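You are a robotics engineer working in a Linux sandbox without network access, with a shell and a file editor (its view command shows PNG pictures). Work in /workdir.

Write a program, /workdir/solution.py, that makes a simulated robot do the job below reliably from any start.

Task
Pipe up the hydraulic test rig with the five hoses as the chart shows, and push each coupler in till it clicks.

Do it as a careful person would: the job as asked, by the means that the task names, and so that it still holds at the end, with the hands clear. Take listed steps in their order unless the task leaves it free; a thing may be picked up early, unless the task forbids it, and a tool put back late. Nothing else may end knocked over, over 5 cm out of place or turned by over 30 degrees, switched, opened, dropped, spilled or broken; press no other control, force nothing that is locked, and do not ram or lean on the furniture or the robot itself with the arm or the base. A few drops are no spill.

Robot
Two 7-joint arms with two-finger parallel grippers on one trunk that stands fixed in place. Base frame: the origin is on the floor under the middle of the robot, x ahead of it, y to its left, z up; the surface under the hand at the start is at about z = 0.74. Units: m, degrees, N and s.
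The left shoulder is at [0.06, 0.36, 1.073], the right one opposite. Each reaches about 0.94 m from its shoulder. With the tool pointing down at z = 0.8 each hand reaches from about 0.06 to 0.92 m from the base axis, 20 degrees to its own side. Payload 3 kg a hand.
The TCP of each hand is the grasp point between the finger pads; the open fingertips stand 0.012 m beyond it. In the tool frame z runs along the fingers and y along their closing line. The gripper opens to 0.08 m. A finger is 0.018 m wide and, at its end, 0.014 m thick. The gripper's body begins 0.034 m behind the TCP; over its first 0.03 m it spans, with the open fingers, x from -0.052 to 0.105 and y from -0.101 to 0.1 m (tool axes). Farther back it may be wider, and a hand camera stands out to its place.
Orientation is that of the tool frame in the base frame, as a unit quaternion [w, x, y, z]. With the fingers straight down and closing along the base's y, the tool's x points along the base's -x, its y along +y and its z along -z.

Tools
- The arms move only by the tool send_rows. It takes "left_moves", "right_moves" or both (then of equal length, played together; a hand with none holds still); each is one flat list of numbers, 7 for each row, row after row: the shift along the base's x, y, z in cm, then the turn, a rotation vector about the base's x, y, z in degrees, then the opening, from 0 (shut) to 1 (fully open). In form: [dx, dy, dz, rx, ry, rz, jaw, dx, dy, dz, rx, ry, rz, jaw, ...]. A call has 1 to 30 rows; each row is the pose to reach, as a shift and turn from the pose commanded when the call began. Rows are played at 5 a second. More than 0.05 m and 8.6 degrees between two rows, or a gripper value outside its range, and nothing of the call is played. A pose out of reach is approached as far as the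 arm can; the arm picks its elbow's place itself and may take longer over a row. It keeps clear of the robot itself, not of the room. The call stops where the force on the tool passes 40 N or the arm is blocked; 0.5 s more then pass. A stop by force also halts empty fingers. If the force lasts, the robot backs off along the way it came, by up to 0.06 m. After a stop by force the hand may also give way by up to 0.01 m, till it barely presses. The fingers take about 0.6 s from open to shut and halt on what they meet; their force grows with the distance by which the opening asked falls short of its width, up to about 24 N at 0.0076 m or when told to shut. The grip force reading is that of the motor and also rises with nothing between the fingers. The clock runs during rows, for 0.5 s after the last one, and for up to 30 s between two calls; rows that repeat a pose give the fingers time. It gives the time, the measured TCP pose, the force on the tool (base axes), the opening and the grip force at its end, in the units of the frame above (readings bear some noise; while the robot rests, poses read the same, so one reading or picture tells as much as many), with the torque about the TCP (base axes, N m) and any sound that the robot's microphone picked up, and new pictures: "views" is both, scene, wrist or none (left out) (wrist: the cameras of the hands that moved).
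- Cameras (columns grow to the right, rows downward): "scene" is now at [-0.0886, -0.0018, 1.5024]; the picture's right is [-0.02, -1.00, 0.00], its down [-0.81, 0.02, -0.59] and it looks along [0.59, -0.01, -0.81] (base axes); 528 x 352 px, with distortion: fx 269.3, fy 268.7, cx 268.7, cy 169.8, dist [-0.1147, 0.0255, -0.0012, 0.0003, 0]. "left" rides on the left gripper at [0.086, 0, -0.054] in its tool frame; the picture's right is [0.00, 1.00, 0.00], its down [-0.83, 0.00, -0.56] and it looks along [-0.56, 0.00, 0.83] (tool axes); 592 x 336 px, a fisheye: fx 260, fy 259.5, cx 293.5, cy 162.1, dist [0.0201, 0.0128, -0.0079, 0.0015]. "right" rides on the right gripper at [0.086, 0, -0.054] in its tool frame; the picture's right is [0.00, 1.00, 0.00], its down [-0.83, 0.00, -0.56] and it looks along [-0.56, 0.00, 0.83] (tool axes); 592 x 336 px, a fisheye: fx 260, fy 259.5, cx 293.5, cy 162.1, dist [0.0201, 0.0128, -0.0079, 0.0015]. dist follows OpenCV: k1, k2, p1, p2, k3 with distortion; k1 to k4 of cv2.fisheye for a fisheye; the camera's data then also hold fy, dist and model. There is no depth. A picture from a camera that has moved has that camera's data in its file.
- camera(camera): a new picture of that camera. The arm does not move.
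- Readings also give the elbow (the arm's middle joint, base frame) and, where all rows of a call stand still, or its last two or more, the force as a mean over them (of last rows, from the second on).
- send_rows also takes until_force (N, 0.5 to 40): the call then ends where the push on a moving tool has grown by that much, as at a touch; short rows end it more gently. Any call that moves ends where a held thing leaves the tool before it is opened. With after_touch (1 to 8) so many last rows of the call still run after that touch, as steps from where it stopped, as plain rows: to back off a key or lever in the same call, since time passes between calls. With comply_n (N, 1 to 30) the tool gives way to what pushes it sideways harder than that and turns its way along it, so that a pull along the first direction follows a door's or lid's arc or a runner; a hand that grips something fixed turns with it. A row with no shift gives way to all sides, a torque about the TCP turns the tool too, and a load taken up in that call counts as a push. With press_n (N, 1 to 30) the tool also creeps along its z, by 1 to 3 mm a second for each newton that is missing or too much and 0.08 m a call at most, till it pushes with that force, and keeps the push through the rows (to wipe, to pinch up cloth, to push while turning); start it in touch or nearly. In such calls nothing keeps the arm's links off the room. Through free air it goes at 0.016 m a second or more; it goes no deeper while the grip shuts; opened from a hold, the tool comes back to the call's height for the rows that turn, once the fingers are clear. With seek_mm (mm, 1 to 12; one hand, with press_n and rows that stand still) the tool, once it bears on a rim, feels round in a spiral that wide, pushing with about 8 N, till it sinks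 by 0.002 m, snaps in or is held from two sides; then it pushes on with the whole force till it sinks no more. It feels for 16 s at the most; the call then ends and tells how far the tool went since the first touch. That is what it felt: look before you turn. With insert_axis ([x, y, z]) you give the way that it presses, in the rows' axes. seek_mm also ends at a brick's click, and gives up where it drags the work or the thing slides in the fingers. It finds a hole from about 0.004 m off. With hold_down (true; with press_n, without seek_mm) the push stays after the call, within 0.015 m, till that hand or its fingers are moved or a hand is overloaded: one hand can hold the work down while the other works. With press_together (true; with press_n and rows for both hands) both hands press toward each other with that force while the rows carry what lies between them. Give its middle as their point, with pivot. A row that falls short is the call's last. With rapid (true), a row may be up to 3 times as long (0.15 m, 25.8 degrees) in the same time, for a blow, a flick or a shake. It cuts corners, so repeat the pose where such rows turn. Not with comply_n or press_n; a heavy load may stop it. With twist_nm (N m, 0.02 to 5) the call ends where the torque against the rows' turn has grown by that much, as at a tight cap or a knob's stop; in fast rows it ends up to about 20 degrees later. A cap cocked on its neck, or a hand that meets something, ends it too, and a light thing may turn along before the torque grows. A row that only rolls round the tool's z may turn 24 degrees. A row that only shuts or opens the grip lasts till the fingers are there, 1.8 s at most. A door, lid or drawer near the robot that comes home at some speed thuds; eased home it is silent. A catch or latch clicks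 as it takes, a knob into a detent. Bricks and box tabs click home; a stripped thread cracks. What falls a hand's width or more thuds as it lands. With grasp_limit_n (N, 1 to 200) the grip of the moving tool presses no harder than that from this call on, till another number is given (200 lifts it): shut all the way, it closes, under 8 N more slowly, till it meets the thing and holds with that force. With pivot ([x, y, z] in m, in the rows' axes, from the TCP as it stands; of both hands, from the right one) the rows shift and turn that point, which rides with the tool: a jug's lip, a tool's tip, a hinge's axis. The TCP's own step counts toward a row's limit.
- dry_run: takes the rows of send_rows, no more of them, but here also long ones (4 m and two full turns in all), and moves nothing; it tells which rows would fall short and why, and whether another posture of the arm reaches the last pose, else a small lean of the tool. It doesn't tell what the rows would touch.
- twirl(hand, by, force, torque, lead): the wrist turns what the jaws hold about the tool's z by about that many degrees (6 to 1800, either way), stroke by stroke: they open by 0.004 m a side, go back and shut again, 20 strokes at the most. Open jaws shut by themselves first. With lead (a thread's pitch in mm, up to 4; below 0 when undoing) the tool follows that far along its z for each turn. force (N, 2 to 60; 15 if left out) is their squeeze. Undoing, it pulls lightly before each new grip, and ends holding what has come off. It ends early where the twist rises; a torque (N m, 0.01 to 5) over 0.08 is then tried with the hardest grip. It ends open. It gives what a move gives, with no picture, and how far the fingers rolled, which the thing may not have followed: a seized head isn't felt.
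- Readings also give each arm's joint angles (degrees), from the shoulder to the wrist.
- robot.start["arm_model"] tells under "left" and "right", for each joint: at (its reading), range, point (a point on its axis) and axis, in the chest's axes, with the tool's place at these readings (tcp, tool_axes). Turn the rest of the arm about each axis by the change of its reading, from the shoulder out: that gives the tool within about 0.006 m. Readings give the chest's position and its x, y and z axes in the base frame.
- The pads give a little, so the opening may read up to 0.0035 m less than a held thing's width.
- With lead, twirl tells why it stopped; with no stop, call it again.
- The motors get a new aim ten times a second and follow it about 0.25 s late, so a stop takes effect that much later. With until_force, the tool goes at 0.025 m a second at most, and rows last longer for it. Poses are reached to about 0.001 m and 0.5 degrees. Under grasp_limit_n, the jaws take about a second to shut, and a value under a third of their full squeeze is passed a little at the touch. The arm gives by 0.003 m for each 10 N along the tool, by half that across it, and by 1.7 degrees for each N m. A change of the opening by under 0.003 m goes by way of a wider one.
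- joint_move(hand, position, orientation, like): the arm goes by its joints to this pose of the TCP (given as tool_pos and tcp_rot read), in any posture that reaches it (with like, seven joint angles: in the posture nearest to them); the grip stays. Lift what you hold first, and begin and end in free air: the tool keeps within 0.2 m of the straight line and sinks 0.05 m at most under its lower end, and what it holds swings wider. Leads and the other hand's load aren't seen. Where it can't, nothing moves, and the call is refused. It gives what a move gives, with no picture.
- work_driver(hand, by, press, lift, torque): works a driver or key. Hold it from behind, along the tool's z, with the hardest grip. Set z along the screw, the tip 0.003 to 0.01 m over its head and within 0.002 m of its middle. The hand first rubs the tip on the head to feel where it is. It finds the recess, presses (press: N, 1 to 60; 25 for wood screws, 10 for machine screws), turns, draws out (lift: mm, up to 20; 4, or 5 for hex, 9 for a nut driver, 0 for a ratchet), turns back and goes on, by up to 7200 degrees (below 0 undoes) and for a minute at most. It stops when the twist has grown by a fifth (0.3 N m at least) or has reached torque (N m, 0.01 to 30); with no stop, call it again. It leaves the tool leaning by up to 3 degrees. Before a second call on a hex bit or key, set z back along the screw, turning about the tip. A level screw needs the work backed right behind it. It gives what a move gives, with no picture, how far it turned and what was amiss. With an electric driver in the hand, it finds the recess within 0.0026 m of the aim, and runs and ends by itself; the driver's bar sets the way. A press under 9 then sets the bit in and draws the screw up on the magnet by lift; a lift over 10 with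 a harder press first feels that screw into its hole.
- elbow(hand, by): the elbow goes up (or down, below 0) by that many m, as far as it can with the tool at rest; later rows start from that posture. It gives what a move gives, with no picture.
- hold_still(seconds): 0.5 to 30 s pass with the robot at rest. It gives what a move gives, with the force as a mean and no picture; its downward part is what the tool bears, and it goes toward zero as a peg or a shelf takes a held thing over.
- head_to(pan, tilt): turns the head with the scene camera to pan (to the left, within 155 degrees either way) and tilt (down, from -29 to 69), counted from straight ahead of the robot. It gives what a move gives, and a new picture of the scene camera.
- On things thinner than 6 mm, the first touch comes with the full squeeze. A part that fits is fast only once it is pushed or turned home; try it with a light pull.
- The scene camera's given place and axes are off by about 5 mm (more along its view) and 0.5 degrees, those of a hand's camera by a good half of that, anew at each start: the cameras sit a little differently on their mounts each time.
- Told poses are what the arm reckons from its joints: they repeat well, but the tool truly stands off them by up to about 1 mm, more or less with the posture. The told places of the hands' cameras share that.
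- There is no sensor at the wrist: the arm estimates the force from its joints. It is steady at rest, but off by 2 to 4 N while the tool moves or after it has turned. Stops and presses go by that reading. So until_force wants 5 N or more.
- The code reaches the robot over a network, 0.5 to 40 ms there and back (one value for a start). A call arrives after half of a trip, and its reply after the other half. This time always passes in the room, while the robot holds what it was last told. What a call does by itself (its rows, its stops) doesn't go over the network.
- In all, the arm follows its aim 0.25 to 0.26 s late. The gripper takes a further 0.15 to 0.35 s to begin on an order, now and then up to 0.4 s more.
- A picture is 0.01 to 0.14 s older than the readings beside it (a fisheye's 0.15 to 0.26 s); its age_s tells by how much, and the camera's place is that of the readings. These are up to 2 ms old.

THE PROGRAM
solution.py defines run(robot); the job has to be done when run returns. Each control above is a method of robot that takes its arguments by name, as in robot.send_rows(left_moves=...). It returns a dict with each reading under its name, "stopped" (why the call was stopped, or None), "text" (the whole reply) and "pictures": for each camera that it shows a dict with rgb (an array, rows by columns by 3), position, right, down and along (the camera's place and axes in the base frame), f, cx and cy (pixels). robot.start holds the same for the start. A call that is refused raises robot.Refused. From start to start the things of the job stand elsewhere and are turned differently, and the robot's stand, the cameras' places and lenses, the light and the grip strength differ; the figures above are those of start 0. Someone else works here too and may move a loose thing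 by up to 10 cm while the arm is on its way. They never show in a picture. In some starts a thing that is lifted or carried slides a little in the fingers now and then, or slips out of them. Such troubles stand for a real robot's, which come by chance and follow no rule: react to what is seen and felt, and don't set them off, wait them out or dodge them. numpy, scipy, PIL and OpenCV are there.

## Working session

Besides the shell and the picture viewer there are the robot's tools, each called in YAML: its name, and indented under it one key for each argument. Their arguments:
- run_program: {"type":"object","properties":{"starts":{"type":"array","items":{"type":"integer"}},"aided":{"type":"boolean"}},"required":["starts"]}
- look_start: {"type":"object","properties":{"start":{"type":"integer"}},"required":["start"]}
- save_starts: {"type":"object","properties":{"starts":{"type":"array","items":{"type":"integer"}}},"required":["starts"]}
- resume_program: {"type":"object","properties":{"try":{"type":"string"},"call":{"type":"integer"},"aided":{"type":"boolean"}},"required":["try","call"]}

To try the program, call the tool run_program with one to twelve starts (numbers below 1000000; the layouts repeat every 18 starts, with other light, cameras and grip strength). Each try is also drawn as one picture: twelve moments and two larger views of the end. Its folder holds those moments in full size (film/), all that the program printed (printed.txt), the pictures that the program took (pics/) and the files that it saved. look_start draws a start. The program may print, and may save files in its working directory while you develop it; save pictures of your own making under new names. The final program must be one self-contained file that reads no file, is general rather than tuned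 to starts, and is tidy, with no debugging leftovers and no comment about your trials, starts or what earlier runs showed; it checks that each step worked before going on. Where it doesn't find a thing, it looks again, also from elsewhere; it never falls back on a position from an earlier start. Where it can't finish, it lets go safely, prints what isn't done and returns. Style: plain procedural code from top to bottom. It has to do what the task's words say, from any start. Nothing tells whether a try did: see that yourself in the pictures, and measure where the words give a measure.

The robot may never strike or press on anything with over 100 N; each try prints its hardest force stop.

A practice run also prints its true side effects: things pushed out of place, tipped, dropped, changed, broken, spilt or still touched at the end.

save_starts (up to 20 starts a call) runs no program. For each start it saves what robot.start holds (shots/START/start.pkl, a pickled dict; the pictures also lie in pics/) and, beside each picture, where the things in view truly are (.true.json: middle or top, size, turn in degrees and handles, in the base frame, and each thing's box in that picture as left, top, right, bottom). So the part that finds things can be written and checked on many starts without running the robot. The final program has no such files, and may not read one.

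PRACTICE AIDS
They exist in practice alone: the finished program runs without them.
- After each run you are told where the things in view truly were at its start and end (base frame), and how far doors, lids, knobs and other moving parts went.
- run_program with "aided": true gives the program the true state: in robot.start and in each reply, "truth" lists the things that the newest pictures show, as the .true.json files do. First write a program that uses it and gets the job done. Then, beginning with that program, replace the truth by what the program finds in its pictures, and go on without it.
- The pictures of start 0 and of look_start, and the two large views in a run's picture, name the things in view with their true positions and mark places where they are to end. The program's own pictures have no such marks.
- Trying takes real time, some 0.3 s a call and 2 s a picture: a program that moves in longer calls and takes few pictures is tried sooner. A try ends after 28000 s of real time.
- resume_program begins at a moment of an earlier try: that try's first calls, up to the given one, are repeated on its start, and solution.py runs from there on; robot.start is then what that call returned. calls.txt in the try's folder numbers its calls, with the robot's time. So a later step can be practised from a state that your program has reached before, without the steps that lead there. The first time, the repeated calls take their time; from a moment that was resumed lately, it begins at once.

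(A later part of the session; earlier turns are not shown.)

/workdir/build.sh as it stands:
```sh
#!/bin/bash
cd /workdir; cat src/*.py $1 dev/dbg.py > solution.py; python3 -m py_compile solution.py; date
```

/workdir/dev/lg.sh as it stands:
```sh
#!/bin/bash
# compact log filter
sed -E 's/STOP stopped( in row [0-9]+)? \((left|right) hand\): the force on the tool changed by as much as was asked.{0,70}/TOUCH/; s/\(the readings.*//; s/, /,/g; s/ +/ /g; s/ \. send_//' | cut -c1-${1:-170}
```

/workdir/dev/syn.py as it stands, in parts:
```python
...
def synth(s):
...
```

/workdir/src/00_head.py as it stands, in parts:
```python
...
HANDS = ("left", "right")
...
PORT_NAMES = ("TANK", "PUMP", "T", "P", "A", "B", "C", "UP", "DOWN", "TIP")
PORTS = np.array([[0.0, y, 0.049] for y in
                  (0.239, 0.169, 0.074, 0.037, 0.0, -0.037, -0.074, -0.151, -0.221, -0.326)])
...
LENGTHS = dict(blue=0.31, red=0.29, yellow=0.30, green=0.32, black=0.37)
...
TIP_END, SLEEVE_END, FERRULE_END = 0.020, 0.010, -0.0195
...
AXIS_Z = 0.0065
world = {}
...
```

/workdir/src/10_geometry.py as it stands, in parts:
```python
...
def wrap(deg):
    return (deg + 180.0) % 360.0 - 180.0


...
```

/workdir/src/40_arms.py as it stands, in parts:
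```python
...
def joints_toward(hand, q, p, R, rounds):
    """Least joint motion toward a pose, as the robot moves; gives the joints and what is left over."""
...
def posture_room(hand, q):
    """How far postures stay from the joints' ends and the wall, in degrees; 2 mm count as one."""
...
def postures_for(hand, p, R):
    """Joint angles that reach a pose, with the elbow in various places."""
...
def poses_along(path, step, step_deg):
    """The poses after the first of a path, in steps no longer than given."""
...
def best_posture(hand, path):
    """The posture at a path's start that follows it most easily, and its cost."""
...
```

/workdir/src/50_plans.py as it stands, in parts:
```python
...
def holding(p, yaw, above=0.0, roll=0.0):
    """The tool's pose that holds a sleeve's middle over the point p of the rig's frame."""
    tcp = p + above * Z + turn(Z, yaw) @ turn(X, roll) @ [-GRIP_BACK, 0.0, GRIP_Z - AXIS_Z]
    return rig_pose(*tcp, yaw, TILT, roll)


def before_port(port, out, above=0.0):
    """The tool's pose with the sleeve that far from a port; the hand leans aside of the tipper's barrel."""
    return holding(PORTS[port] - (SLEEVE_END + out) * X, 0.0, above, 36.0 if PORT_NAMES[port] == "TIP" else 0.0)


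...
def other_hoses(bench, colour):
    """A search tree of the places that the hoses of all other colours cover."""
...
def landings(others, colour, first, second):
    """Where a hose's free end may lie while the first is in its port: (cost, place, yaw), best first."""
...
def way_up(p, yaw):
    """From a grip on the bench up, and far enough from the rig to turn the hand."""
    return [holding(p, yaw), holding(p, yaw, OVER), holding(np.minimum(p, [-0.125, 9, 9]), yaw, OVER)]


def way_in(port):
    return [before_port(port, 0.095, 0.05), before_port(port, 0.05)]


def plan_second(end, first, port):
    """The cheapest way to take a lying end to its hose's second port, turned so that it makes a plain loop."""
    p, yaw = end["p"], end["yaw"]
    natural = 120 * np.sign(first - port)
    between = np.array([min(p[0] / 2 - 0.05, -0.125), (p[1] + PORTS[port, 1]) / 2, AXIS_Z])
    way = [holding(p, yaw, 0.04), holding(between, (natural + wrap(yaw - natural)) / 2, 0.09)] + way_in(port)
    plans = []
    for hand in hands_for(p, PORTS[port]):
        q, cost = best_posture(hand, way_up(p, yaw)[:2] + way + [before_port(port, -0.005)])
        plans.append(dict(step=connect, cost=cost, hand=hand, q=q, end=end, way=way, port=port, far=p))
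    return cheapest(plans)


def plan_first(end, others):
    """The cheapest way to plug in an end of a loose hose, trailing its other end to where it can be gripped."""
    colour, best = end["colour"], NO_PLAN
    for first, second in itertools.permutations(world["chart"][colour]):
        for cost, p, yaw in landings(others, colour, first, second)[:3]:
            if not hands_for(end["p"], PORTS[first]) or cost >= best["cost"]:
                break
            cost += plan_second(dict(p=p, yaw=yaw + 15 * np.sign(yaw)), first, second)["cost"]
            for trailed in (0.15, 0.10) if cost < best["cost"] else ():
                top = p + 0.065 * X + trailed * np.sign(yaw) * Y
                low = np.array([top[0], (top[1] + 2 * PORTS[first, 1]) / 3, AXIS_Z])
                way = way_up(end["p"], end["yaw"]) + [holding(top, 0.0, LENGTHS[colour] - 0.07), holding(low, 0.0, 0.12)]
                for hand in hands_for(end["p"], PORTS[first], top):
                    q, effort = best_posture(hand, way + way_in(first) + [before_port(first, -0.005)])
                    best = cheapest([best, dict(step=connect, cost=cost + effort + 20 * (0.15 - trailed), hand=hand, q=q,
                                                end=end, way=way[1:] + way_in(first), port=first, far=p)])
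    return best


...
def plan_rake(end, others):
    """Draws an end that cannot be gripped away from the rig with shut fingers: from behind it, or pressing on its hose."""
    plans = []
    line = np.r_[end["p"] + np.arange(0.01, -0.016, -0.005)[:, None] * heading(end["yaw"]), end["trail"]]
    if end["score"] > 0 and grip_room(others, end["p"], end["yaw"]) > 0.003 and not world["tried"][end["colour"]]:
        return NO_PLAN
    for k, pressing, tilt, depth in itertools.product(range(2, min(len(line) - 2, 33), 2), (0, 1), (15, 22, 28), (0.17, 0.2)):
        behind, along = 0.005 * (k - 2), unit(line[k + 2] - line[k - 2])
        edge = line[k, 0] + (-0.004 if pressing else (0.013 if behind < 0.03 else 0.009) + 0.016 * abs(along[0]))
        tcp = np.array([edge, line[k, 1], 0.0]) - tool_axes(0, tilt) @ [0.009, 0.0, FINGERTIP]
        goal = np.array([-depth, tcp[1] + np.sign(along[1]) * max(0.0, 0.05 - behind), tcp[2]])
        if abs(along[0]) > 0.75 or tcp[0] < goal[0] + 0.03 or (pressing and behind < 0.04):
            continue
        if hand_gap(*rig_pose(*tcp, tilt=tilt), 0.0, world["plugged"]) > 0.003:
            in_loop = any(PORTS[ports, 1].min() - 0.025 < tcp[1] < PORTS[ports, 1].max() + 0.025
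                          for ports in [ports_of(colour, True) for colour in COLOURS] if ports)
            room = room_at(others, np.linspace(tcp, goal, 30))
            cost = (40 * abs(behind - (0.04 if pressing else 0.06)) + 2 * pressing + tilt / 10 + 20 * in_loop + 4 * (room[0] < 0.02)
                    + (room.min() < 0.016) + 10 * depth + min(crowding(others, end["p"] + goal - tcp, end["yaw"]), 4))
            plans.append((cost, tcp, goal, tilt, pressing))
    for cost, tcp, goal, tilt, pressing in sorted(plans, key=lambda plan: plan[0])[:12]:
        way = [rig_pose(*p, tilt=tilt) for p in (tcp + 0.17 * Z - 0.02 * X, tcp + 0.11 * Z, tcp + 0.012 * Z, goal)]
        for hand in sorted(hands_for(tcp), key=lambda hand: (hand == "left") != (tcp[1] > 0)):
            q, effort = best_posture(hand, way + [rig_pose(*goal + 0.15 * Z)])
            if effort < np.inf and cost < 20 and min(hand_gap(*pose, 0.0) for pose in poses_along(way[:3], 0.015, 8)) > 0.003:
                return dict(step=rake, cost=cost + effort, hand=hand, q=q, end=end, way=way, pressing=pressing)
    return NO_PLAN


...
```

```bash
cd /workdir && cat > dev/p6.py <<'E'
exec(open('/workdir/dev/syn.py').read().split("if __name__=")[0])
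for s in (0,12,8,16):
    b=synth(s); print(s,world['rig_p'],world['arm_model']['right']['range'])
    for port in (6,8,9):
        q,c=best_posture('right',way_in(port)+[before_port(port,-0.005)]); print(' port',port,c,None if q is None else q.round(), len(postures_for('right',*before_port(port,0.05))))
    others=other_hoses(b,'black')
    for first,second in ((6,9),(9,6)):
        for cost,p,yaw in landings(others,'black',first,second):
            print('  ',first,round(cost,1),p.round(3),round(yaw),plan_second(dict(p=p, yaw=yaw + 15 * np.sign(yaw)), first, second)["cost"])
    for e in b['ends']:
        if e['colour']=='black': print(e['p'].round(3),e['yaw'],[(h,best_posture(h,way_up(e['p'],e['yaw']))[1]) for h in HANDS])
E
python3 dev/p6.py
```

```text
0 [0.52   0.0646 0.74  ] [[-164.0, 164.0], [-99.0, 99.0], [-164.0, 164.0], [6.0, 174.0], [-164.0, 164.0], [-33.0, 179.0], [-209.0, 119.0]]
 port 6 0.15725298742694832 [ 62.  14. -16. 142. -12.  17.  59.] 30
 port 8 0.22219603348498143 [ 32.   3.  -5. 159. -28.  10.  55.] 30
 port 9 0.556232749349614 [ 12.  -1.  -2. 161.  90.  32. -70.] 16
   6 0.1 [-0.18  -0.342  0.006] -105 inf
   6 0.4 [-0.16  -0.35   0.006] -100 inf
   6 0.6 [-0.2   -0.333  0.006] -109 inf
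   6 1.1 [-0.22  -0.322  0.006] -114 inf
   9 0.1 [-0.18  -0.058  0.006] 105 0.5471630071171898
   9 0.4 [-0.16  -0.05   0.006] 100 0.5326726586348439
   9 0.6 [-0.2   -0.067  0.006] 109 0.5728883798047564
   9 1.1 [-0.22  -0.078  0.006] 114 0.6060883456917052
[-0.186 -0.112  0.006] 81 [('left', 0.9595495938888825), ('right', 0.473253012604974)]
[-0.242 -0.466  0.006] -99 [('left', 0.06049450157153092), ('right', inf)]
12 [ 0.5158 -0.0384  0.74  ] [[-164.0, 164.0], [-99.0, 99.0], [-164.0, 164.0], [6.0, 174.0], [-164.0, 164.0], [-33.0, 179.0], [-209.0, 119.0]]
 port 6 0.19548776963930525 [ 34.   6.  -1. 155. -27.  12.  60.] 30
 port 8 0.7316451195386716 [-14.  -2.  27. 168. -19.   4.  32.] 30
 port 9 0.4494114335352377 [-14.  -0.   2. 161.  70.  40. -72.] 21
   6 0.1 [-0.18  -0.342  0.006] -105 inf
   6 0.4 [-0.16  -0.35   0.006] -100 inf
   6 0.6 [-0.2   -0.333  0.006] -109 inf
   6 1.1 [-0.22  -0.322  0.006] -114 inf
   9 0.1 [-0.18  -0.058  0.006] 105 1.1708465347851813
   9 0.4 [-0.16  -0.05   0.006] 100 0.9595130401145116
   9 0.6 [-0.2   -0.067  0.006] 109 1.5245126693854258
   9 1.1 [-0.22  -0.078  0.006] 114 2.166690004023003
[-0.048 -0.017  0.006] 73 [('left', 0.6200239191012271), ('right', 0.2042683428110954)]
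[-0.156 -0.36   0.006] -107 [('left', 0.13651846365361167), ('right', inf)]
8 [0.5582 0.1136 0.74  ] [[-164.0, 164.0], [-99.0, 99.0], [-164.0, 164.0], [6.0, 174.0], [-164.0, 164.0], [-33.0, 179.0], [-209.0, 119.0]]
 port 6 0.12998201607115442 [ 60.  21. -13. 131.  -7.  22.  54.] 30
 port 8 0.16050932315225744 [ 44.  10. -11. 149. -16.  13.  48.] 30
 port 9 0.5099276216515782 [ 16.   6.  -0. 153.  92.  31. -66.] 14
   6 0.1 [-0.18  -0.342  0.006] -105 inf
   6 0.4 [-0.16  -0.35   0.006] -100 inf
   6 0.6 [-0.2   -0.333  0.006] -109 inf
   6 1.1 [-0.22  -0.322  0.006] -114 inf
   9 0.1 [-0.18  -0.058  0.006] 105 0.5297049620137301
   9 0.4 [-0.16  -0.05   0.006] 100 0.5165389218013381
   9 0.6 [-0.2   -0.067  0.006] 109 0.5439203805262474
   9 1.1 [-0.22  -0.078  0.006] 114 0.5606300765117187
[-0.211 -0.007  0.006] 97 [('left', 2.6089431586027247), ('right', 0.1303642450952981)]
[-0.165 -0.365  0.006] -83 [('left', 0.06578871758471608), ('right', 1.196419729789482)]
16 [0.5654 0.0022 0.74  ] [[-164.0, 164.0], [-99.0, 99.0], [-164.0, 164.0], [6.0, 174.0], [-164.0, 164.0], [-33.0, 179.0], [-209.0, 119.0]]
 port 6 0.14745757132037657 [ 51.  13. -15. 144. -11.  15.  47.] 30
 port 8 0.15635348458239098 [ 31.   5. -13. 158. -15.   8.  33.] 30
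 port 9 0.448410833220482 [ -8.   5.   5. 153.  74.  37. -68.] 18
   6 0.1 [-0.18  -0.342  0.006] -105 inf
   6 0.4 [-0.16  -0.35   0.006] -100 inf
   6 0.6 [-0.2   -0.333  0.006] -109 inf
   6 1.1 [-0.22  -0.322  0.006] -114 inf
   9 0.4 [-0.16  -0.05   0.006] 100 0.5442523597376792
   9 0.5 [-0.18  -0.058  0.006] 105 0.5709595269129359
   9 2.8 [-0.2   -0.067  0.006] 109 0.5975413191033611
   9 4.8 [-0.22  -0.078  0.006] 114 0.6451470299167522
[-0.16  -0.039  0.006] 98 [('left', 0.42623405206205356), ('right', 0.2069558515835139)]
[-0.109 -0.395  0.006] -82 [('left', inf), ('right', 0.6328867762490846)]
```

```bash
cd /workdir && cat > dev/p6.py <<'E'
exec(open('/workdir/dev/syn.py').read().split("if __name__=")[0])
def trace(hand,way):
    q=postures_for(hand,*way[0]); Q=[q]; R=[posture_room(hand,q)]
    for a,b in zip(way,way[1:]):
        r=np.full(len(q),99.)
        for p,Rr in poses_along([a,b],.04,15):
            q,l=joints_toward(hand,q,p,Rr,2); r=np.minimum(r,np.where(l<.02,posture_room(hand,q),-1))
        Q.append(q);R.append(r)
    k=np.min(R,0).argmax()
    for q,r in zip(Q,R): print('     ',q[k].round(),r[k].round())
for s in (0,):
    b=synth(s)
    e=[e for e in b['ends'] if e['colour']=='black'][0]
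    p=np.array([-0.18,-0.058,AXIS_Z]); first=9
    top = p + 0.065 * X + 0.1 * Y
    low = np.array([top[0], (top[1] + 2 * PORTS[first, 1]) / 3, AXIS_Z])
    for r1,r2 in ((0,0),(0,36),(36,36),(18,36)):
        way = way_up(e["p"], e["yaw"]) + [holding(top, 0.0, .30,r1), holding(low, 0.0, 0.12,r2)]+way_in(first) + [before_port(first, -0.005)]
        print(r1,r2,best_posture('right',way)); trace('right',way)
E
python3 dev/p6.py
```

```text
0 0 (array([  1.69574153,  32.08443848,  29.84531475, 144.51892856, -83.68270093,   7.37467467,  29.94738151]), inf)
      [ 32.  25.  19. 153.  27.  -7. -58.] 21.0
      [ 39.  -0.  11. 159.  21.  14. -50.] 15.0
      [ 39.  -0.  11. 159.  21.  14. -50.] 15.0
      [ 38.   4.  18. 118. -12.  53.  64.] 19.0
      [ 25.  -2.   7. 160. -20.  15.  52.] 14.0
      [ 47.  -1. -37. 161.  90.  32. -70.] -1.0
      [ 46.  18. -37. 151.  99.  43. -77.] 18.0
      [ 44.  24. -37. 142.  95.  46. -71.] 28.0
0 36 (array([ 31.66360898,  24.9956612 ,  11.04793332, 154.27889006, -13.36732938,  -6.8785132 , -25.33348542]), 1.6369429286316044)
      [ 33.  25.  20. 152.  37.  -6. -67.] 22.0
      [ 51.  -0.   0. 159.  21.  14. -49.] 15.0
      [ 51.  -0.   0. 159.  21.  14. -49.] 15.0
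      [ 49.   4.   7. 118. -11.  53.  63.] 18.0
      [ 62.  -2. -29. 157. 103.  22. -61.] 17.0
      [ 51.  -1. -41. 161.  90.  32. -70.] 13.0
      [ 49.  19. -40. 151.  99.  44. -76.] 18.0
      [ 47.  25. -40. 142.  96.  48. -71.] 28.0
36 36 (array([ 31.67319847,  25.08026833,  18.02346732, 153.97580264,  18.70898168,  -6.79774319, -51.31031812]), 1.4165636008194467)
      [ 37.  26.  20. 149.  55.  -5. -81.] 25.0
      [ 64.  -0. -14. 159.  21.  14. -49.] 15.0
      [ 64.  -0. -14. 159.  21.  14. -49.] 15.0
      [ 65.  -4.  -9. 137.  43.  14.  21.] 19.0
      [ 60.  -2. -27. 157. 103.  22. -62.] 17.0
      [ 48.  -1. -39. 161.  90.  32. -70.] 13.0
      [ 47.  19. -38. 151.  99.  43. -77.] 18.0
      [ 45.  25. -38. 142.  95.  47. -71.] 28.0
18 36 (array([ 31.57649526,  24.91297331,  13.69331737, 154.59436422,  -1.62730856,  -6.95624946, -34.83497644]), 1.5637208660031714)
      [ 34.  25.  21. 151.  42.  -6. -71.] 23.0
      [ 55.  -0.  -4. 159.  21.  14. -49.] 15.0
      [ 55.  -0.  -4. 159.  21.  14. -49.] 15.0
      [ 51.  -2.   2. 131.   4.  31.  53.] 18.0
      [ 60.  -2. -27. 157. 103.  22. -62.] 17.0
      [ 48.  -1. -39. 161.  90.  32. -70.] 13.0
      [ 47.  19. -38. 151.  99.  43. -77.] 18.0
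      [ 45.  25. -38. 142.  95.  47. -71.] 28.0
```

```bash
cd /workdir && cat > dev/ed.py <<'E'
def sub(f,a,b,n=1):
    import glob
    f=glob.glob('/workdir/src/%s*'%f)[0]
    s=open(f).read(); assert s.count(a)==n,(f,a,s.count(a)); open(f,'w').write(s.replace(a,b))
def fun(f,name,text):
    import glob,re
    f=glob.glob('/workdir/src/%s*'%f)[0]
    s=open(f).read(); a=s.index('\ndef %s('%name)+1
    m=re.search(r'\n\n\n(def |# ---|class )',s[a:]); b=a+m.start()+1 if m else len(s)
    open(f,'w').write(s[:a]+text.strip('\n')+'\n'+s[b:] if text else s[:a]+s[b+2:])
E
python3 - <<'E'
exec(open('/workdir/dev/ed.py').read())
fun('50','before_port','''
def lean(port):
    """How far the hand rolls about the coupler at a port, to keep aside of the tipper's barrel."""
    return 36.0 if PORT_NAMES[port] == "TIP" else 0.0


def before_port(port, out, above=0.0):
    """The tool's pose with the sleeve that far from a port."""
    return holding(PORTS[port] - (SLEEVE_END + out) * X, 0.0, above, lean(port))
''')
sub('50','''(natural + wrap(yaw - natural)) / 2, 0.09)]''','''(natural + wrap(yaw - natural)) / 2, 0.09, lean(port) / 2)]''')
sub('50','''[holding(top, 0.0, LENGTHS[colour] - 0.07), holding(low, 0.0, 0.12)]''','''[holding(top, 0.0, LENGTHS[colour] - 0.07, lean(first) / 2),
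                                                      holding(low, 0.0, 0.12, lean(first))]''')
sub('50','dict(step=rake, cost=cost + effort,','dict(step=rake, cost=cost + effort + 2,')
E
(python3 dev/syn.py 0 2 3 > tmp/s1.txt &  python3 dev/syn.py 12 16 17 > tmp/s2.txt; wait); cat tmp/s1.txt tmp/s2.txt; ./build.sh
```

```text
0 blu:conn l(-225,12)TANK 7.6 | red:rake l(-55,20)H -10.7 | yel:conn r(-139,-152)UP 1.8 | gre:rela l(-15,394) 12.7 | bla:conn r(-186,-111)TIP 3.8 6s
2 blu:conn l(-237,-116)TANK 4.2 | red:rake l(-52,-24) -10.1 | yel:conn r(-138,-306)UP 5.3 | gre:rela l(-68,83)H 17.9 | bla:conn r(-121,-53)TIP -4.7 6s
3 blu:conn l(-128,-84)TANK 3.3 | red:rake l(-70,287) -10.6 | yel:conn r(-194,-5)UP 2.3 | gre:rake l(-114,8) 14.4 | bla:conn r(-130,-152)C -5.2 6s
12 blu:conn l(-199,76)TANK 5.2 | red:rake l(-104,22)H -11.6 | yel:conn r(3,-456)UP -2.8 | gre:rela l(-123,348) 13.2 | bla:rake r(-47,-16) 12.4 8s
16 blu:conn l(-241,-98)TANK 4.5 | red:conn l(-78,373)PUMP 6.7 | yel:rake r(-72,-345) -10.4 | gre:rela l(-101,6)H 11.6 | bla:conn r(-160,-39)TIP 3.3 6s
17 blu:conn l(-229,12)TANK 4.2 | red:rake r(-45,-78) -12.4 | yel:conn r(-122,-303)UP -3.5 | gre:rake l(-51,8) 14.4 | bla:conn r(-140,-48)TIP -3.7 6s
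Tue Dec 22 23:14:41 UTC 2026
```

run_program:
  starts: [0,1,4,11]
  aided: true

```text
start 0: the program crashed; ended at 59 s after 31 calls; force stops 0; side effects: none; picture: runs/011_start0/film.png
truly, at the start (base frame, m): blue hose middle [0.301, 0.231, 0.744]; blue hose coupler middle [0.307, 0.381, 0.746], turned 51.0 degrees; blue hose coupler middle [0.295, 0.081, 0.746], turned 55.0 degrees; red hose middle [0.456, 0.225, 0.749]; red hose coupler middle [0.451, 0.366, 0.746], turned 53.0 degrees; red hose coupler middle [0.465, 0.086, 0.746], turned -51.0 degrees; yellow hose middle [0.413, -0.227, 0.744]; yellow hose coupler middle [0.378, -0.086, 0.746], turned 74.0 degrees; yellow hose coupler middle [0.447, -0.368, 0.746], turned 65.0 degrees; green hose middle [0.483, 0.307, 0.744]; green hose coupler middle [0.511, 0.459, 0.746], turned 35.0 degrees; green hose coupler middle [0.454, 0.155, 0.746], turned -17.0 degrees; black hose middle [0.302, -0.221, 0.744]; black hose coupler middle [0.332, -0.044, 0.746], turned 52.0 degrees; black hose coupler middle [0.271, -0.398, 0.746], turned 86.0 degrees; hose chart middle [0.761, 0.026, 0.873], turned -96.0 degrees
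truly, at the end (base frame, m): blue hose middle [0.301, 0.231, 0.744]; blue hose coupler middle [0.307, 0.381, 0.746], turned 51.0 degrees; blue hose coupler middle [0.295, 0.081, 0.746], turned 55.0 degrees; red hose middle [0.378, 0.23, 0.747]; red hose coupler middle [0.449, 0.352, 0.746], turned 5.0 degrees; red hose coupler middle [0.325, 0.103, 0.746], turned 111.0 degrees; yellow hose middle [0.413, -0.227, 0.744]; yellow hose coupler middle [0.378, -0.086, 0.746], turned 74.0 degrees; yellow hose coupler middle [0.447, -0.368, 0.746], turned 65.0 degrees; green hose middle [0.483, 0.307, 0.744]; green hose coupler middle [0.511, 0.459, 0.746], turned 57.0 degrees; green hose coupler middle [0.454, 0.155, 0.746], turned -2.0 degrees; black hose middle [0.302, -0.221, 0.744]; black hose coupler middle [0.332, -0.044, 0.746], turned 52.0 degrees; black hose coupler middle [0.271, -0.398, 0.746], turned 86.0 degrees; hose chart middle [0.761, 0.026, 0.873], turned -96.0 degrees
Traceback (most recent call last):
  File "solution.py", line 1271, in run
    _run(Rec(robot))
    ~~~~^^^^^^^^^^^^
  File "solution.py", line 1233, in run
    pipe_up()
    ~~~~~~~^^
  File "solution.py", line 1209, in pipe_up
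    bench = survey()
  File "solution.py", line 1152, in survey
    bench = map_hoses([look(hand, 'over') for hand in HANDS])
                       ~~~~^^^^^^^^^^^^^^
  File "solution.py", line 774, in look
    dbg_save(tag, remounted(view, world[hand]["mount"]), hand)
    ~~~~~~~~^^^^^^^^^^^^^^^^^^^^^^^^^^^^^^^^^^^^^^^^^^^^^^^^^^
  File "solution.py", line 1251, in dbg_save
    _pk.dump(dict(view=dict(view, rgb=view['rgb'].astype(np.uint8)), hand=hand, world=w, **more), open('%03d_%s.pkl' % (_n[0], tag), 'wb'))
    ~~~~~~~~^^^^^^^^^^^^^^^^^^^^^^^^^^^^^^^^^^^^^^^^^^^^^^^^^^^^^^^^^^^^^^^^^^^^^^^^^^^^^^^^^^^^^^^^^^^^^^^^^^^^^^^^^^^^^^^^^^^^^^^^^^^^^^^
_pickle.PicklingError: Can't pickle <function rake at 0x7f7a135ea660>: import of module '<run_path>' failed

start 1: the program crashed; ended at 43 s after 29 calls; force stops 1, the hardest at 40 N; side effects: none; picture: runs/011_start1/film.png
truly, at the start (base frame, m): blue hose middle [0.415, 0.152, 0.744]; blue hose coupler middle [0.438, 0.3, 0.746], turned 44.0 degrees; blue hose coupler middle [0.393, 0.004, 0.746], turned 49.0 degrees; red hose middle [0.616, 0.316, 0.747]; red hose coupler middle [0.675, 0.444, 0.746], turned 5.0 degrees; red hose coupler middle [0.577, 0.182, 0.746], turned 119.0 degrees; yellow hose middle [0.509, -0.212, 0.745]; yellow hose coupler middle [0.431, -0.093, 0.746], turned 18.0 degrees; yellow hose coupler middle [0.556, -0.349, 0.746], turned 169.0 degrees; green hose middle [0.538, 0.246, 0.744]; green hose coupler middle [0.53, 0.4, 0.746], turned 51.0 degrees; green hose coupler middle [0.546, 0.091, 0.746], turned 89.0 degrees; black hose middle [0.493, -0.168, 0.744]; black hose coupler middle [0.503, 0.011, 0.746], turned 67.0 degrees; black hose coupler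 middle [0.48, -0.348, 0.746], turned 82.0 degrees
truly, at the end (base frame, m): blue hose middle [0.415, 0.152, 0.744]; blue hose coupler middle [0.438, 0.3, 0.746], turned 44.0 degrees; blue hose coupler middle [0.393, 0.004, 0.746], turned 49.0 degrees; red hose middle [0.556, 0.322, 0.744]; red hose coupler middle [0.529, 0.461, 0.747], turned 107.0 degrees; red hose coupler middle [0.579, 0.182, 0.746], turned 114.0 degrees; yellow hose middle [0.509, -0.212, 0.745]; yellow hose coupler middle [0.431, -0.093, 0.746], turned 18.0 degrees; yellow hose coupler middle [0.556, -0.349, 0.746], turned 169.0 degrees; green hose middle [0.538, 0.245, 0.744]; green hose coupler middle [0.53, 0.4, 0.746], turned 11.0 degrees; green hose coupler middle [0.546, 0.091, 0.746], turned 74.0 degrees; black hose middle [0.493, -0.168, 0.744]; black hose coupler middle [0.503, 0.011, 0.746], turned 67.0 degrees; black hose coupler middle [0.48, -0.348, 0.746], turned 82.0 degrees
Traceback (most recent call last):
  File "solution.py", line 1222, in pipe_up
    plan["step"](plan, others)
    ~~~~~~~~~~~~^^^^^^^^^^^^^^
  File "solution.py", line 1118, in rake
    glide(hand, shifted(hand, 0.004 * heading(world["rig_yaw"]) + 0.004 * Z) + [(way[3][0] + 0.15 * Z, tool_axes(world["rig_yaw"]))])
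    ~~~~~^^^^^^^^^^^^^^^^^^^^^^^^^^^^^^^^^^^^^^^^^^^^^^^^^^^^^^^^^^^^^^^^^^^^^^^^^^^^^^^^^^^^^^^^^^^^^^^^^^^^^^^^^^^^^^^^^^^^^^^^^^^^
  File "solution.py", line 731, in glide
    raise Failed(f"the {hand} hand was stopped: {reply['stopped']}")
<run_path>.Failed: the left hand was stopped: stopped in row 3 (left hand): the force on the tool passed its limit at 40 N (the readings are from after the stop); the commanded pose is now the measured one

During handling of the above exception, another exception occurred:

Traceback (most recent call last):
  File "solution.py", line 1271, in run
    _run(Rec(robot))
    ~~~~^^^^^^^^^^^^
  File "solution.py", line 1233, in run
    pipe_up()
    ~~~~~~~^^
  File "solution.py", line 1225, in pipe_up
    back_out(plan, others)
    ~~~~~~~~^^^^^^^^^^^^^^
  File "solution.py", line 1129, in back_out
    for _, p, yaw in resting_places(others, plan["end"]["colour"], plan["far"][1]) if hand in hands_for(p)]
                                                                   ~~~~^^^^^^^
KeyError: 'far'

start 4: the program crashed; ended at 51 s after 31 calls; force stops 0; side effects: none; picture: runs/011_start4/film.png
truly, at the start (base frame, m): blue hose middle [0.379, 0.343, 0.744]; blue hose coupler middle [0.4, 0.492, 0.746], turned 7.0 degrees; blue hose coupler middle [0.356, 0.195, 0.746], turned 138.0 degrees; red hose middle [0.525, 0.261, 0.744]; red hose coupler middle [0.528, 0.401, 0.746], turned 42.0 degrees; red hose coupler middle [0.523, 0.121, 0.746], turned 55.0 degrees; yellow hose middle [0.517, -0.086, 0.744]; yellow hose coupler middle [0.5, 0.058, 0.746], turned 67.0 degrees; yellow hose coupler middle [0.534, -0.23, 0.746], turned 58.0 degrees; green hose middle [0.391, 0.222, 0.744]; green hose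 coupler middle [0.335, 0.364, 0.747], turned -55.0 degrees; green hose coupler middle [0.419, 0.07, 0.746], turned 26.0 degrees; black hose middle [0.424, -0.178, 0.744]; black hose coupler middle [0.422, 0.002, 0.746], turned 63.0 degrees; black hose coupler middle [0.426, -0.358, 0.746], turned 96.0 degrees; hose chart middle [0.816, 0.067, 0.873], turned -92.0 degrees
truly, at the end (base frame, m): blue hose middle [0.379, 0.343, 0.744]; blue hose coupler middle [0.4, 0.492, 0.746], turned 37.0 degrees; blue hose coupler middle [0.356, 0.195, 0.746], turned 93.0 degrees; red hose middle [0.525, 0.261, 0.744]; red hose coupler middle [0.528, 0.401, 0.746], turned 42.0 degrees; red hose coupler middle [0.523, 0.121, 0.746], turned 55.0 degrees; yellow hose middle [0.4, -0.083, 0.744]; yellow hose coupler middle [0.382, 0.051, 0.747], turned 153.0 degrees; yellow hose coupler middle [0.495, -0.18, 0.746], turned -130.0 degrees; green hose middle [0.388, 0.223, 0.744]; green hose coupler middle [0.335, 0.364, 0.746], turned -49.0 degrees; green hose coupler middle [0.38, 0.072, 0.746], turned -20.0 degrees; black hose middle [0.396, -0.181, 0.744]; black hose coupler middle [0.344, -0.009, 0.746], turned 64.0 degrees; black hose coupler middle [0.426, -0.359, 0.746], turned 47.0 degrees; hose chart middle [0.816, 0.067, 0.873], turned -92.0 degrees
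Traceback (most recent call last):
  File "solution.py", line 1271, in run
    _run(Rec(robot))
    ~~~~^^^^^^^^^^^^
  File "solution.py", line 1233, in run
    pipe_up()
    ~~~~~~~^^
  File "solution.py", line 1209, in pipe_up
    bench = survey()
  File "solution.py", line 1152, in survey
    bench = map_hoses([look(hand, 'over') for hand in HANDS])
                       ~~~~^^^^^^^^^^^^^^
  File "solution.py", line 774, in look
    dbg_save(tag, remounted(view, world[hand]["mount"]), hand)
    ~~~~~~~~^^^^^^^^^^^^^^^^^^^^^^^^^^^^^^^^^^^^^^^^^^^^^^^^^^
  File "solution.py", line 1251, in dbg_save
    _pk.dump(dict(view=dict(view, rgb=view['rgb'].astype(np.uint8)), hand=hand, world=w, **more), open('%03d_%s.pkl' % (_n[0], tag), 'wb'))
    ~~~~~~~~^^^^^^^^^^^^^^^^^^^^^^^^^^^^^^^^^^^^^^^^^^^^^^^^^^^^^^^^^^^^^^^^^^^^^^^^^^^^^^^^^^^^^^^^^^^^^^^^^^^^^^^^^^^^^^^^^^^^^^^^^^^^^^^
_pickle.PicklingError: Can't pickle <function rake at 0x7f9ad83d2660>: import of module '<run_path>' failed

start 11: the program crashed; ended at 47 s after 31 calls; force stops 0; side effects: none; picture: runs/011_start11/film.png
truly, at the start (base frame, m): blue hose middle [0.573, 0.388, 0.744]; blue hose coupler middle [0.549, 0.536, 0.746], turned 82.0 degrees; blue hose coupler middle [0.597, 0.24, 0.746], turned 115.0 degrees; red hose middle [0.494, 0.227, 0.744]; red hose coupler middle [0.569, 0.346, 0.751], turned 12.0 degrees; red hose coupler middle [0.432, 0.102, 0.746], turned 101.0 degrees; yellow hose middle [0.603, -0.142, 0.744]; yellow hose coupler middle [0.567, -0.002, 0.746], turned 75.0 degrees; yellow hose coupler middle [0.639, -0.283, 0.746], turned 66.0 degrees; green hose middle [0.527, 0.275, 0.745]; green hose coupler middle [0.544, 0.43, 0.746], turned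 150.0 degrees; green hose coupler middle [0.507, 0.121, 0.746], turned -29.0 degrees; black hose middle [0.573, -0.063, 0.744]; black hose coupler middle [0.602, 0.115, 0.746], turned 56.0 degrees; black hose coupler middle [0.542, -0.24, 0.746], turned 86.0 degrees
truly, at the end (base frame, m): blue hose middle [0.573, 0.388, 0.744]; blue hose coupler middle [0.549, 0.536, 0.746], turned 82.0 degrees; blue hose coupler middle [0.597, 0.24, 0.746], turned 115.0 degrees; red hose middle [0.494, 0.227, 0.744]; red hose coupler middle [0.569, 0.346, 0.751], turned 12.0 degrees; red hose coupler middle [0.432, 0.102, 0.746], turned 101.0 degrees; yellow hose middle [0.521, -0.137, 0.744]; yellow hose coupler middle [0.492, 0.002, 0.746], turned 10.0 degrees; yellow hose coupler middle [0.608, -0.243, 0.746], turned -172.0 degrees; green hose middle [0.527, 0.275, 0.745]; green hose coupler middle [0.544, 0.43, 0.746], turned 150.0 degrees; green hose coupler middle [0.507, 0.121, 0.746], turned -29.0 degrees; black hose middle [0.508, -0.064, 0.744]; black hose coupler middle [0.581, 0.087, 0.746], turned -30.0 degrees; black hose coupler middle [0.539, -0.227, 0.746], turned 153.0 degrees; hose chart middle [0.955, 0.014, 0.873], turned -90.0 degrees
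Traceback (most recent call last):
  File "solution.py", line 1271, in run
    _run(Rec(robot))
    ~~~~^^^^^^^^^^^^
  File "solution.py", line 1233, in run
    pipe_up()
    ~~~~~~~^^
  File "solution.py", line 1209, in pipe_up
    bench = survey()
  File "solution.py", line 1152, in survey
    bench = map_hoses([look(hand, 'over') for hand in HANDS])
                       ~~~~^^^^^^^^^^^^^^
  File "solution.py", line 774, in look
    dbg_save(tag, remounted(view, world[hand]["mount"]), hand)
    ~~~~~~~~^^^^^^^^^^^^^^^^^^^^^^^^^^^^^^^^^^^^^^^^^^^^^^^^^^
  File "solution.py", line 1251, in dbg_save
    _pk.dump(dict(view=dict(view, rgb=view['rgb'].astype(np.uint8)), hand=hand, world=w, **more), open('%03d_%s.pkl' % (_n[0], tag), 'wb'))
    ~~~~~~~~^^^^^^^^^^^^^^^^^^^^^^^^^^^^^^^^^^^^^^^^^^^^^^^^^^^^^^^^^^^^^^^^^^^^^^^^^^^^^^^^^^^^^^^^^^^^^^^^^^^^^^^^^^^^^^^^^^^^^^^^^^^^^^^
_pickle.PicklingError: Can't pickle <function rake at 0x7f96b303a660>: import of module '<run_path>' failed
```

```bash
cd /workdir && for s in 1 0 4 11; do echo == $s; grep -A9 PLAN runs/011_start$s/log.txt | grep -v -e File -e Trace | dev/lg.sh; done; wc -l src/*; ls runs/011_start1/film
```

```text
== 1
[21 c21] PLAN 7 rake left red [0.064 0.388] (0,None) far [1. 0.] cost -10.1
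[28 c22] . joint r [-99.9,-449.3,279.8] F [0.8,-1.8,1.0] w 0.0 24.1 q -3 -7 -1 133 -1 64 -4 
[30 c23] . joint l [67.7,388.4,183.8] F [-0.8,-1.9,0.4] w 0.0 26.0 q -8 18 0 122 5 25 -12 
[32 c24] l [88.2,388.2,25.9] F [-0.9,0.1,0.9] w 0.0 25.9 q -9 41 2 114 5 10 -13 
[34 c25] l [88.0,388.1,13.3] F [2.2,-0.6,0.7] w 0.0 25.0 q -9 43 2 114 5 9 -13 TOUCH
[34 c25] touch 0.0133
[38 c26] l [26.3,377.1,14.6] F [0.1,2.0,-2.1] w 0.0 26.1 q -11 37 4 127 6 2 -14 TOUCH
[39 c27] l [24.5,376.1,20.3] F [-1.3,-0.1,-3.4] w 0.014 0.0 q -12 36 5 128 6 2 -14 STOP stopped in row 3 (left hand): the force on the tool passed its limit at 40 N 
[39 c27] FAILED the left hand was stopped: stopped in row 3 (left hand): the force on the tool passed its limit at 40 N 
[41 c28] l [-64.6,377.1,20.5] F [-3.5,-1.1,-1.8] w 0.0 0.1 q -16 29 8 144 6 -8 -15 
== 0
[22 c21] PLAN 7 rake right red [-0.047 0.03 ] (0,None) far [1. 0.] cost -8.6
[39 c22] . joint l [-99.2,499.3,279.9] F [0.3,-1.3,-1.3] w 0.0 18.7 q -30 -17 2 143 -5 62 -25 
[42 c23] . joint r [-55.3,60.4,184.7] F [0.5,0.5,0.0] w 0.0 18.4 q 83 21 -31 123 -29 25 80 
[44 c24] r [-34.6,60.6,27.5] F [-0.9,1.3,-1.0] w 0.0 18.8 q 78 44 -29 116 -26 9 85 
[46 c25] r [-35.0,60.6,15.4] F [0.0,-0.3,1.3] w 0.0 18.9 q 78 46 -29 115 -26 8 85 TOUCH
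[46 c25] touch 0.0154
[51 c26] r [-135.9,75.5,16.1] F [3.9,-1.5,0.0] w 0.0 19.1 q 94 43 -34 124 -25 9 94 
[53 c27] r [-169.9,80.7,16.3] F [0.0,0.1,-1.1] w 0.0 19.0 q 99 42 -35 126 -25 10 98 
[54 c28] r [-170.4,80.1,164.8] F [-3.0,0.8,-2.9] w 0.0 19.2 q 67 17 -6 123 3 40 58 
[56 c29] . joint r [-80.5,-260.6,260.1] F [-1.2,1.0,-1.9] w 0.0 18.5 q 19 -8 0 136 8 72 16 
== 4
[23 c21] PLAN 7 rake right yellow [-0.061 -0.049] (0,None) far [1. 0.] cost -11.7
[31 c22] . joint l [-99.3,499.5,279.6] F [-1.8,0.4,0.0] w 0.0 28.5 q -26 -5 -3 131 -6 63 -26 
[33 c23] . joint r [-53.1,-107.0,184.5] F [0.0,-0.3,-1.8] w 0.0 30.3 q 78 14 -39 134 -36 16 74 
[35 c24] r [-32.9,-107.3,26.8] F [0.1,-0.5,-1.7] w 0.0 30.4 q 72 42 -35 127 -29 -4 78 
[37 c25] r [-33.2,-107.3,14.9] F [0.1,0.4,2.0] w 0.0 30.1 q 72 44 -34 126 -28 -5 78 TOUCH
[37 c25] touch 0.0149
[42 c26] r [-135.8,-107.2,16.0] F [-0.2,-0.2,-0.9] w 0.0 29.9 q 93 43 -44 140 -23 -9 84 
[45 c27] r [-200.1,-107.6,15.7] F [1.0,0.3,1.0] w 0.0 30.4 q 105 42 -47 147 -18 -10 88 
[47 c28] r [-199.7,-107.0,165.2] F [-0.4,0.0,-0.8] w 0.0 30.3 q 69 3 -19 144 1 34 49 
[49 c29] . joint r [-80.0,-259.8,259.8] F [-0.3,0.4,-0.6] w 0.0 30.1 q 26 3 -4 124 9 74 19 
== 11
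[23 c21] PLAN 7 rake right yellow [-0.092 -0.108] (0,None) far [1. 0.] cost -13.6
[30 c22] . joint l [-100.6,500.5,280.1] F [-0.1,-1.4,-0.4] w 0.0 27.2 q -22 9 -3 114 -4 67 -23 
[32 c23] . joint r [-70.7,-164.4,184.5] F [-0.9,0.1,1.0] w 0.0 28.6 q 37 17 -6 124 -12 27 40 
[34 c24] r [-50.9,-164.2,25.5] F [-0.8,0.8,0.9] w 0.0 28.1 q 36 40 -8 117 -12 11 42 
[36 c25] r [-50.7,-164.1,13.9] F [1.5,0.3,0.6] w 0.0 28.0 q 36 41 -8 116 -12 10 42 TOUCH
[36 c25] touch 0.0139
[41 c26] r [-154.6,-164.8,15.0] F [1.3,-0.9,0.2] w 0.0 28.1 q 50 34 -16 134 -14 1 51 
[42 c27] r [-170.2,-164.4,14.8] F [-0.2,0.1,2.2] w 0.0 27.6 q 52 33 -17 136 -13 0 52 
[44 c28] r [-170.5,-164.2,164.1] F [-1.1,-0.2,0.4] w 0.0 28.6 q 36 11 -1 132 0 37 34 
[46 c29] . joint r [-79.5,-260.3,259.9] F [0.2,-0.5,-0.3] w 0.0 28.1 q 18 18 1 102 7 80 16 
   71 src/00_head.py
  116 src/10_geometry.py
  141 src/20_rig.py
  155 src/30_hoses.py
   89 src/35_coupler.py
  203 src/40_arms.py
  214 src/50_plans.py
  250 src/60_steps.py
 1239 total
00_0s.png
01_6s.png
02_6s.png
03_12s.png
04_18s.png
05_18s.png
06_28s.png
07_28s.png
08_34s.png
09_41s.png
10_41s.png
11_43s.png
```

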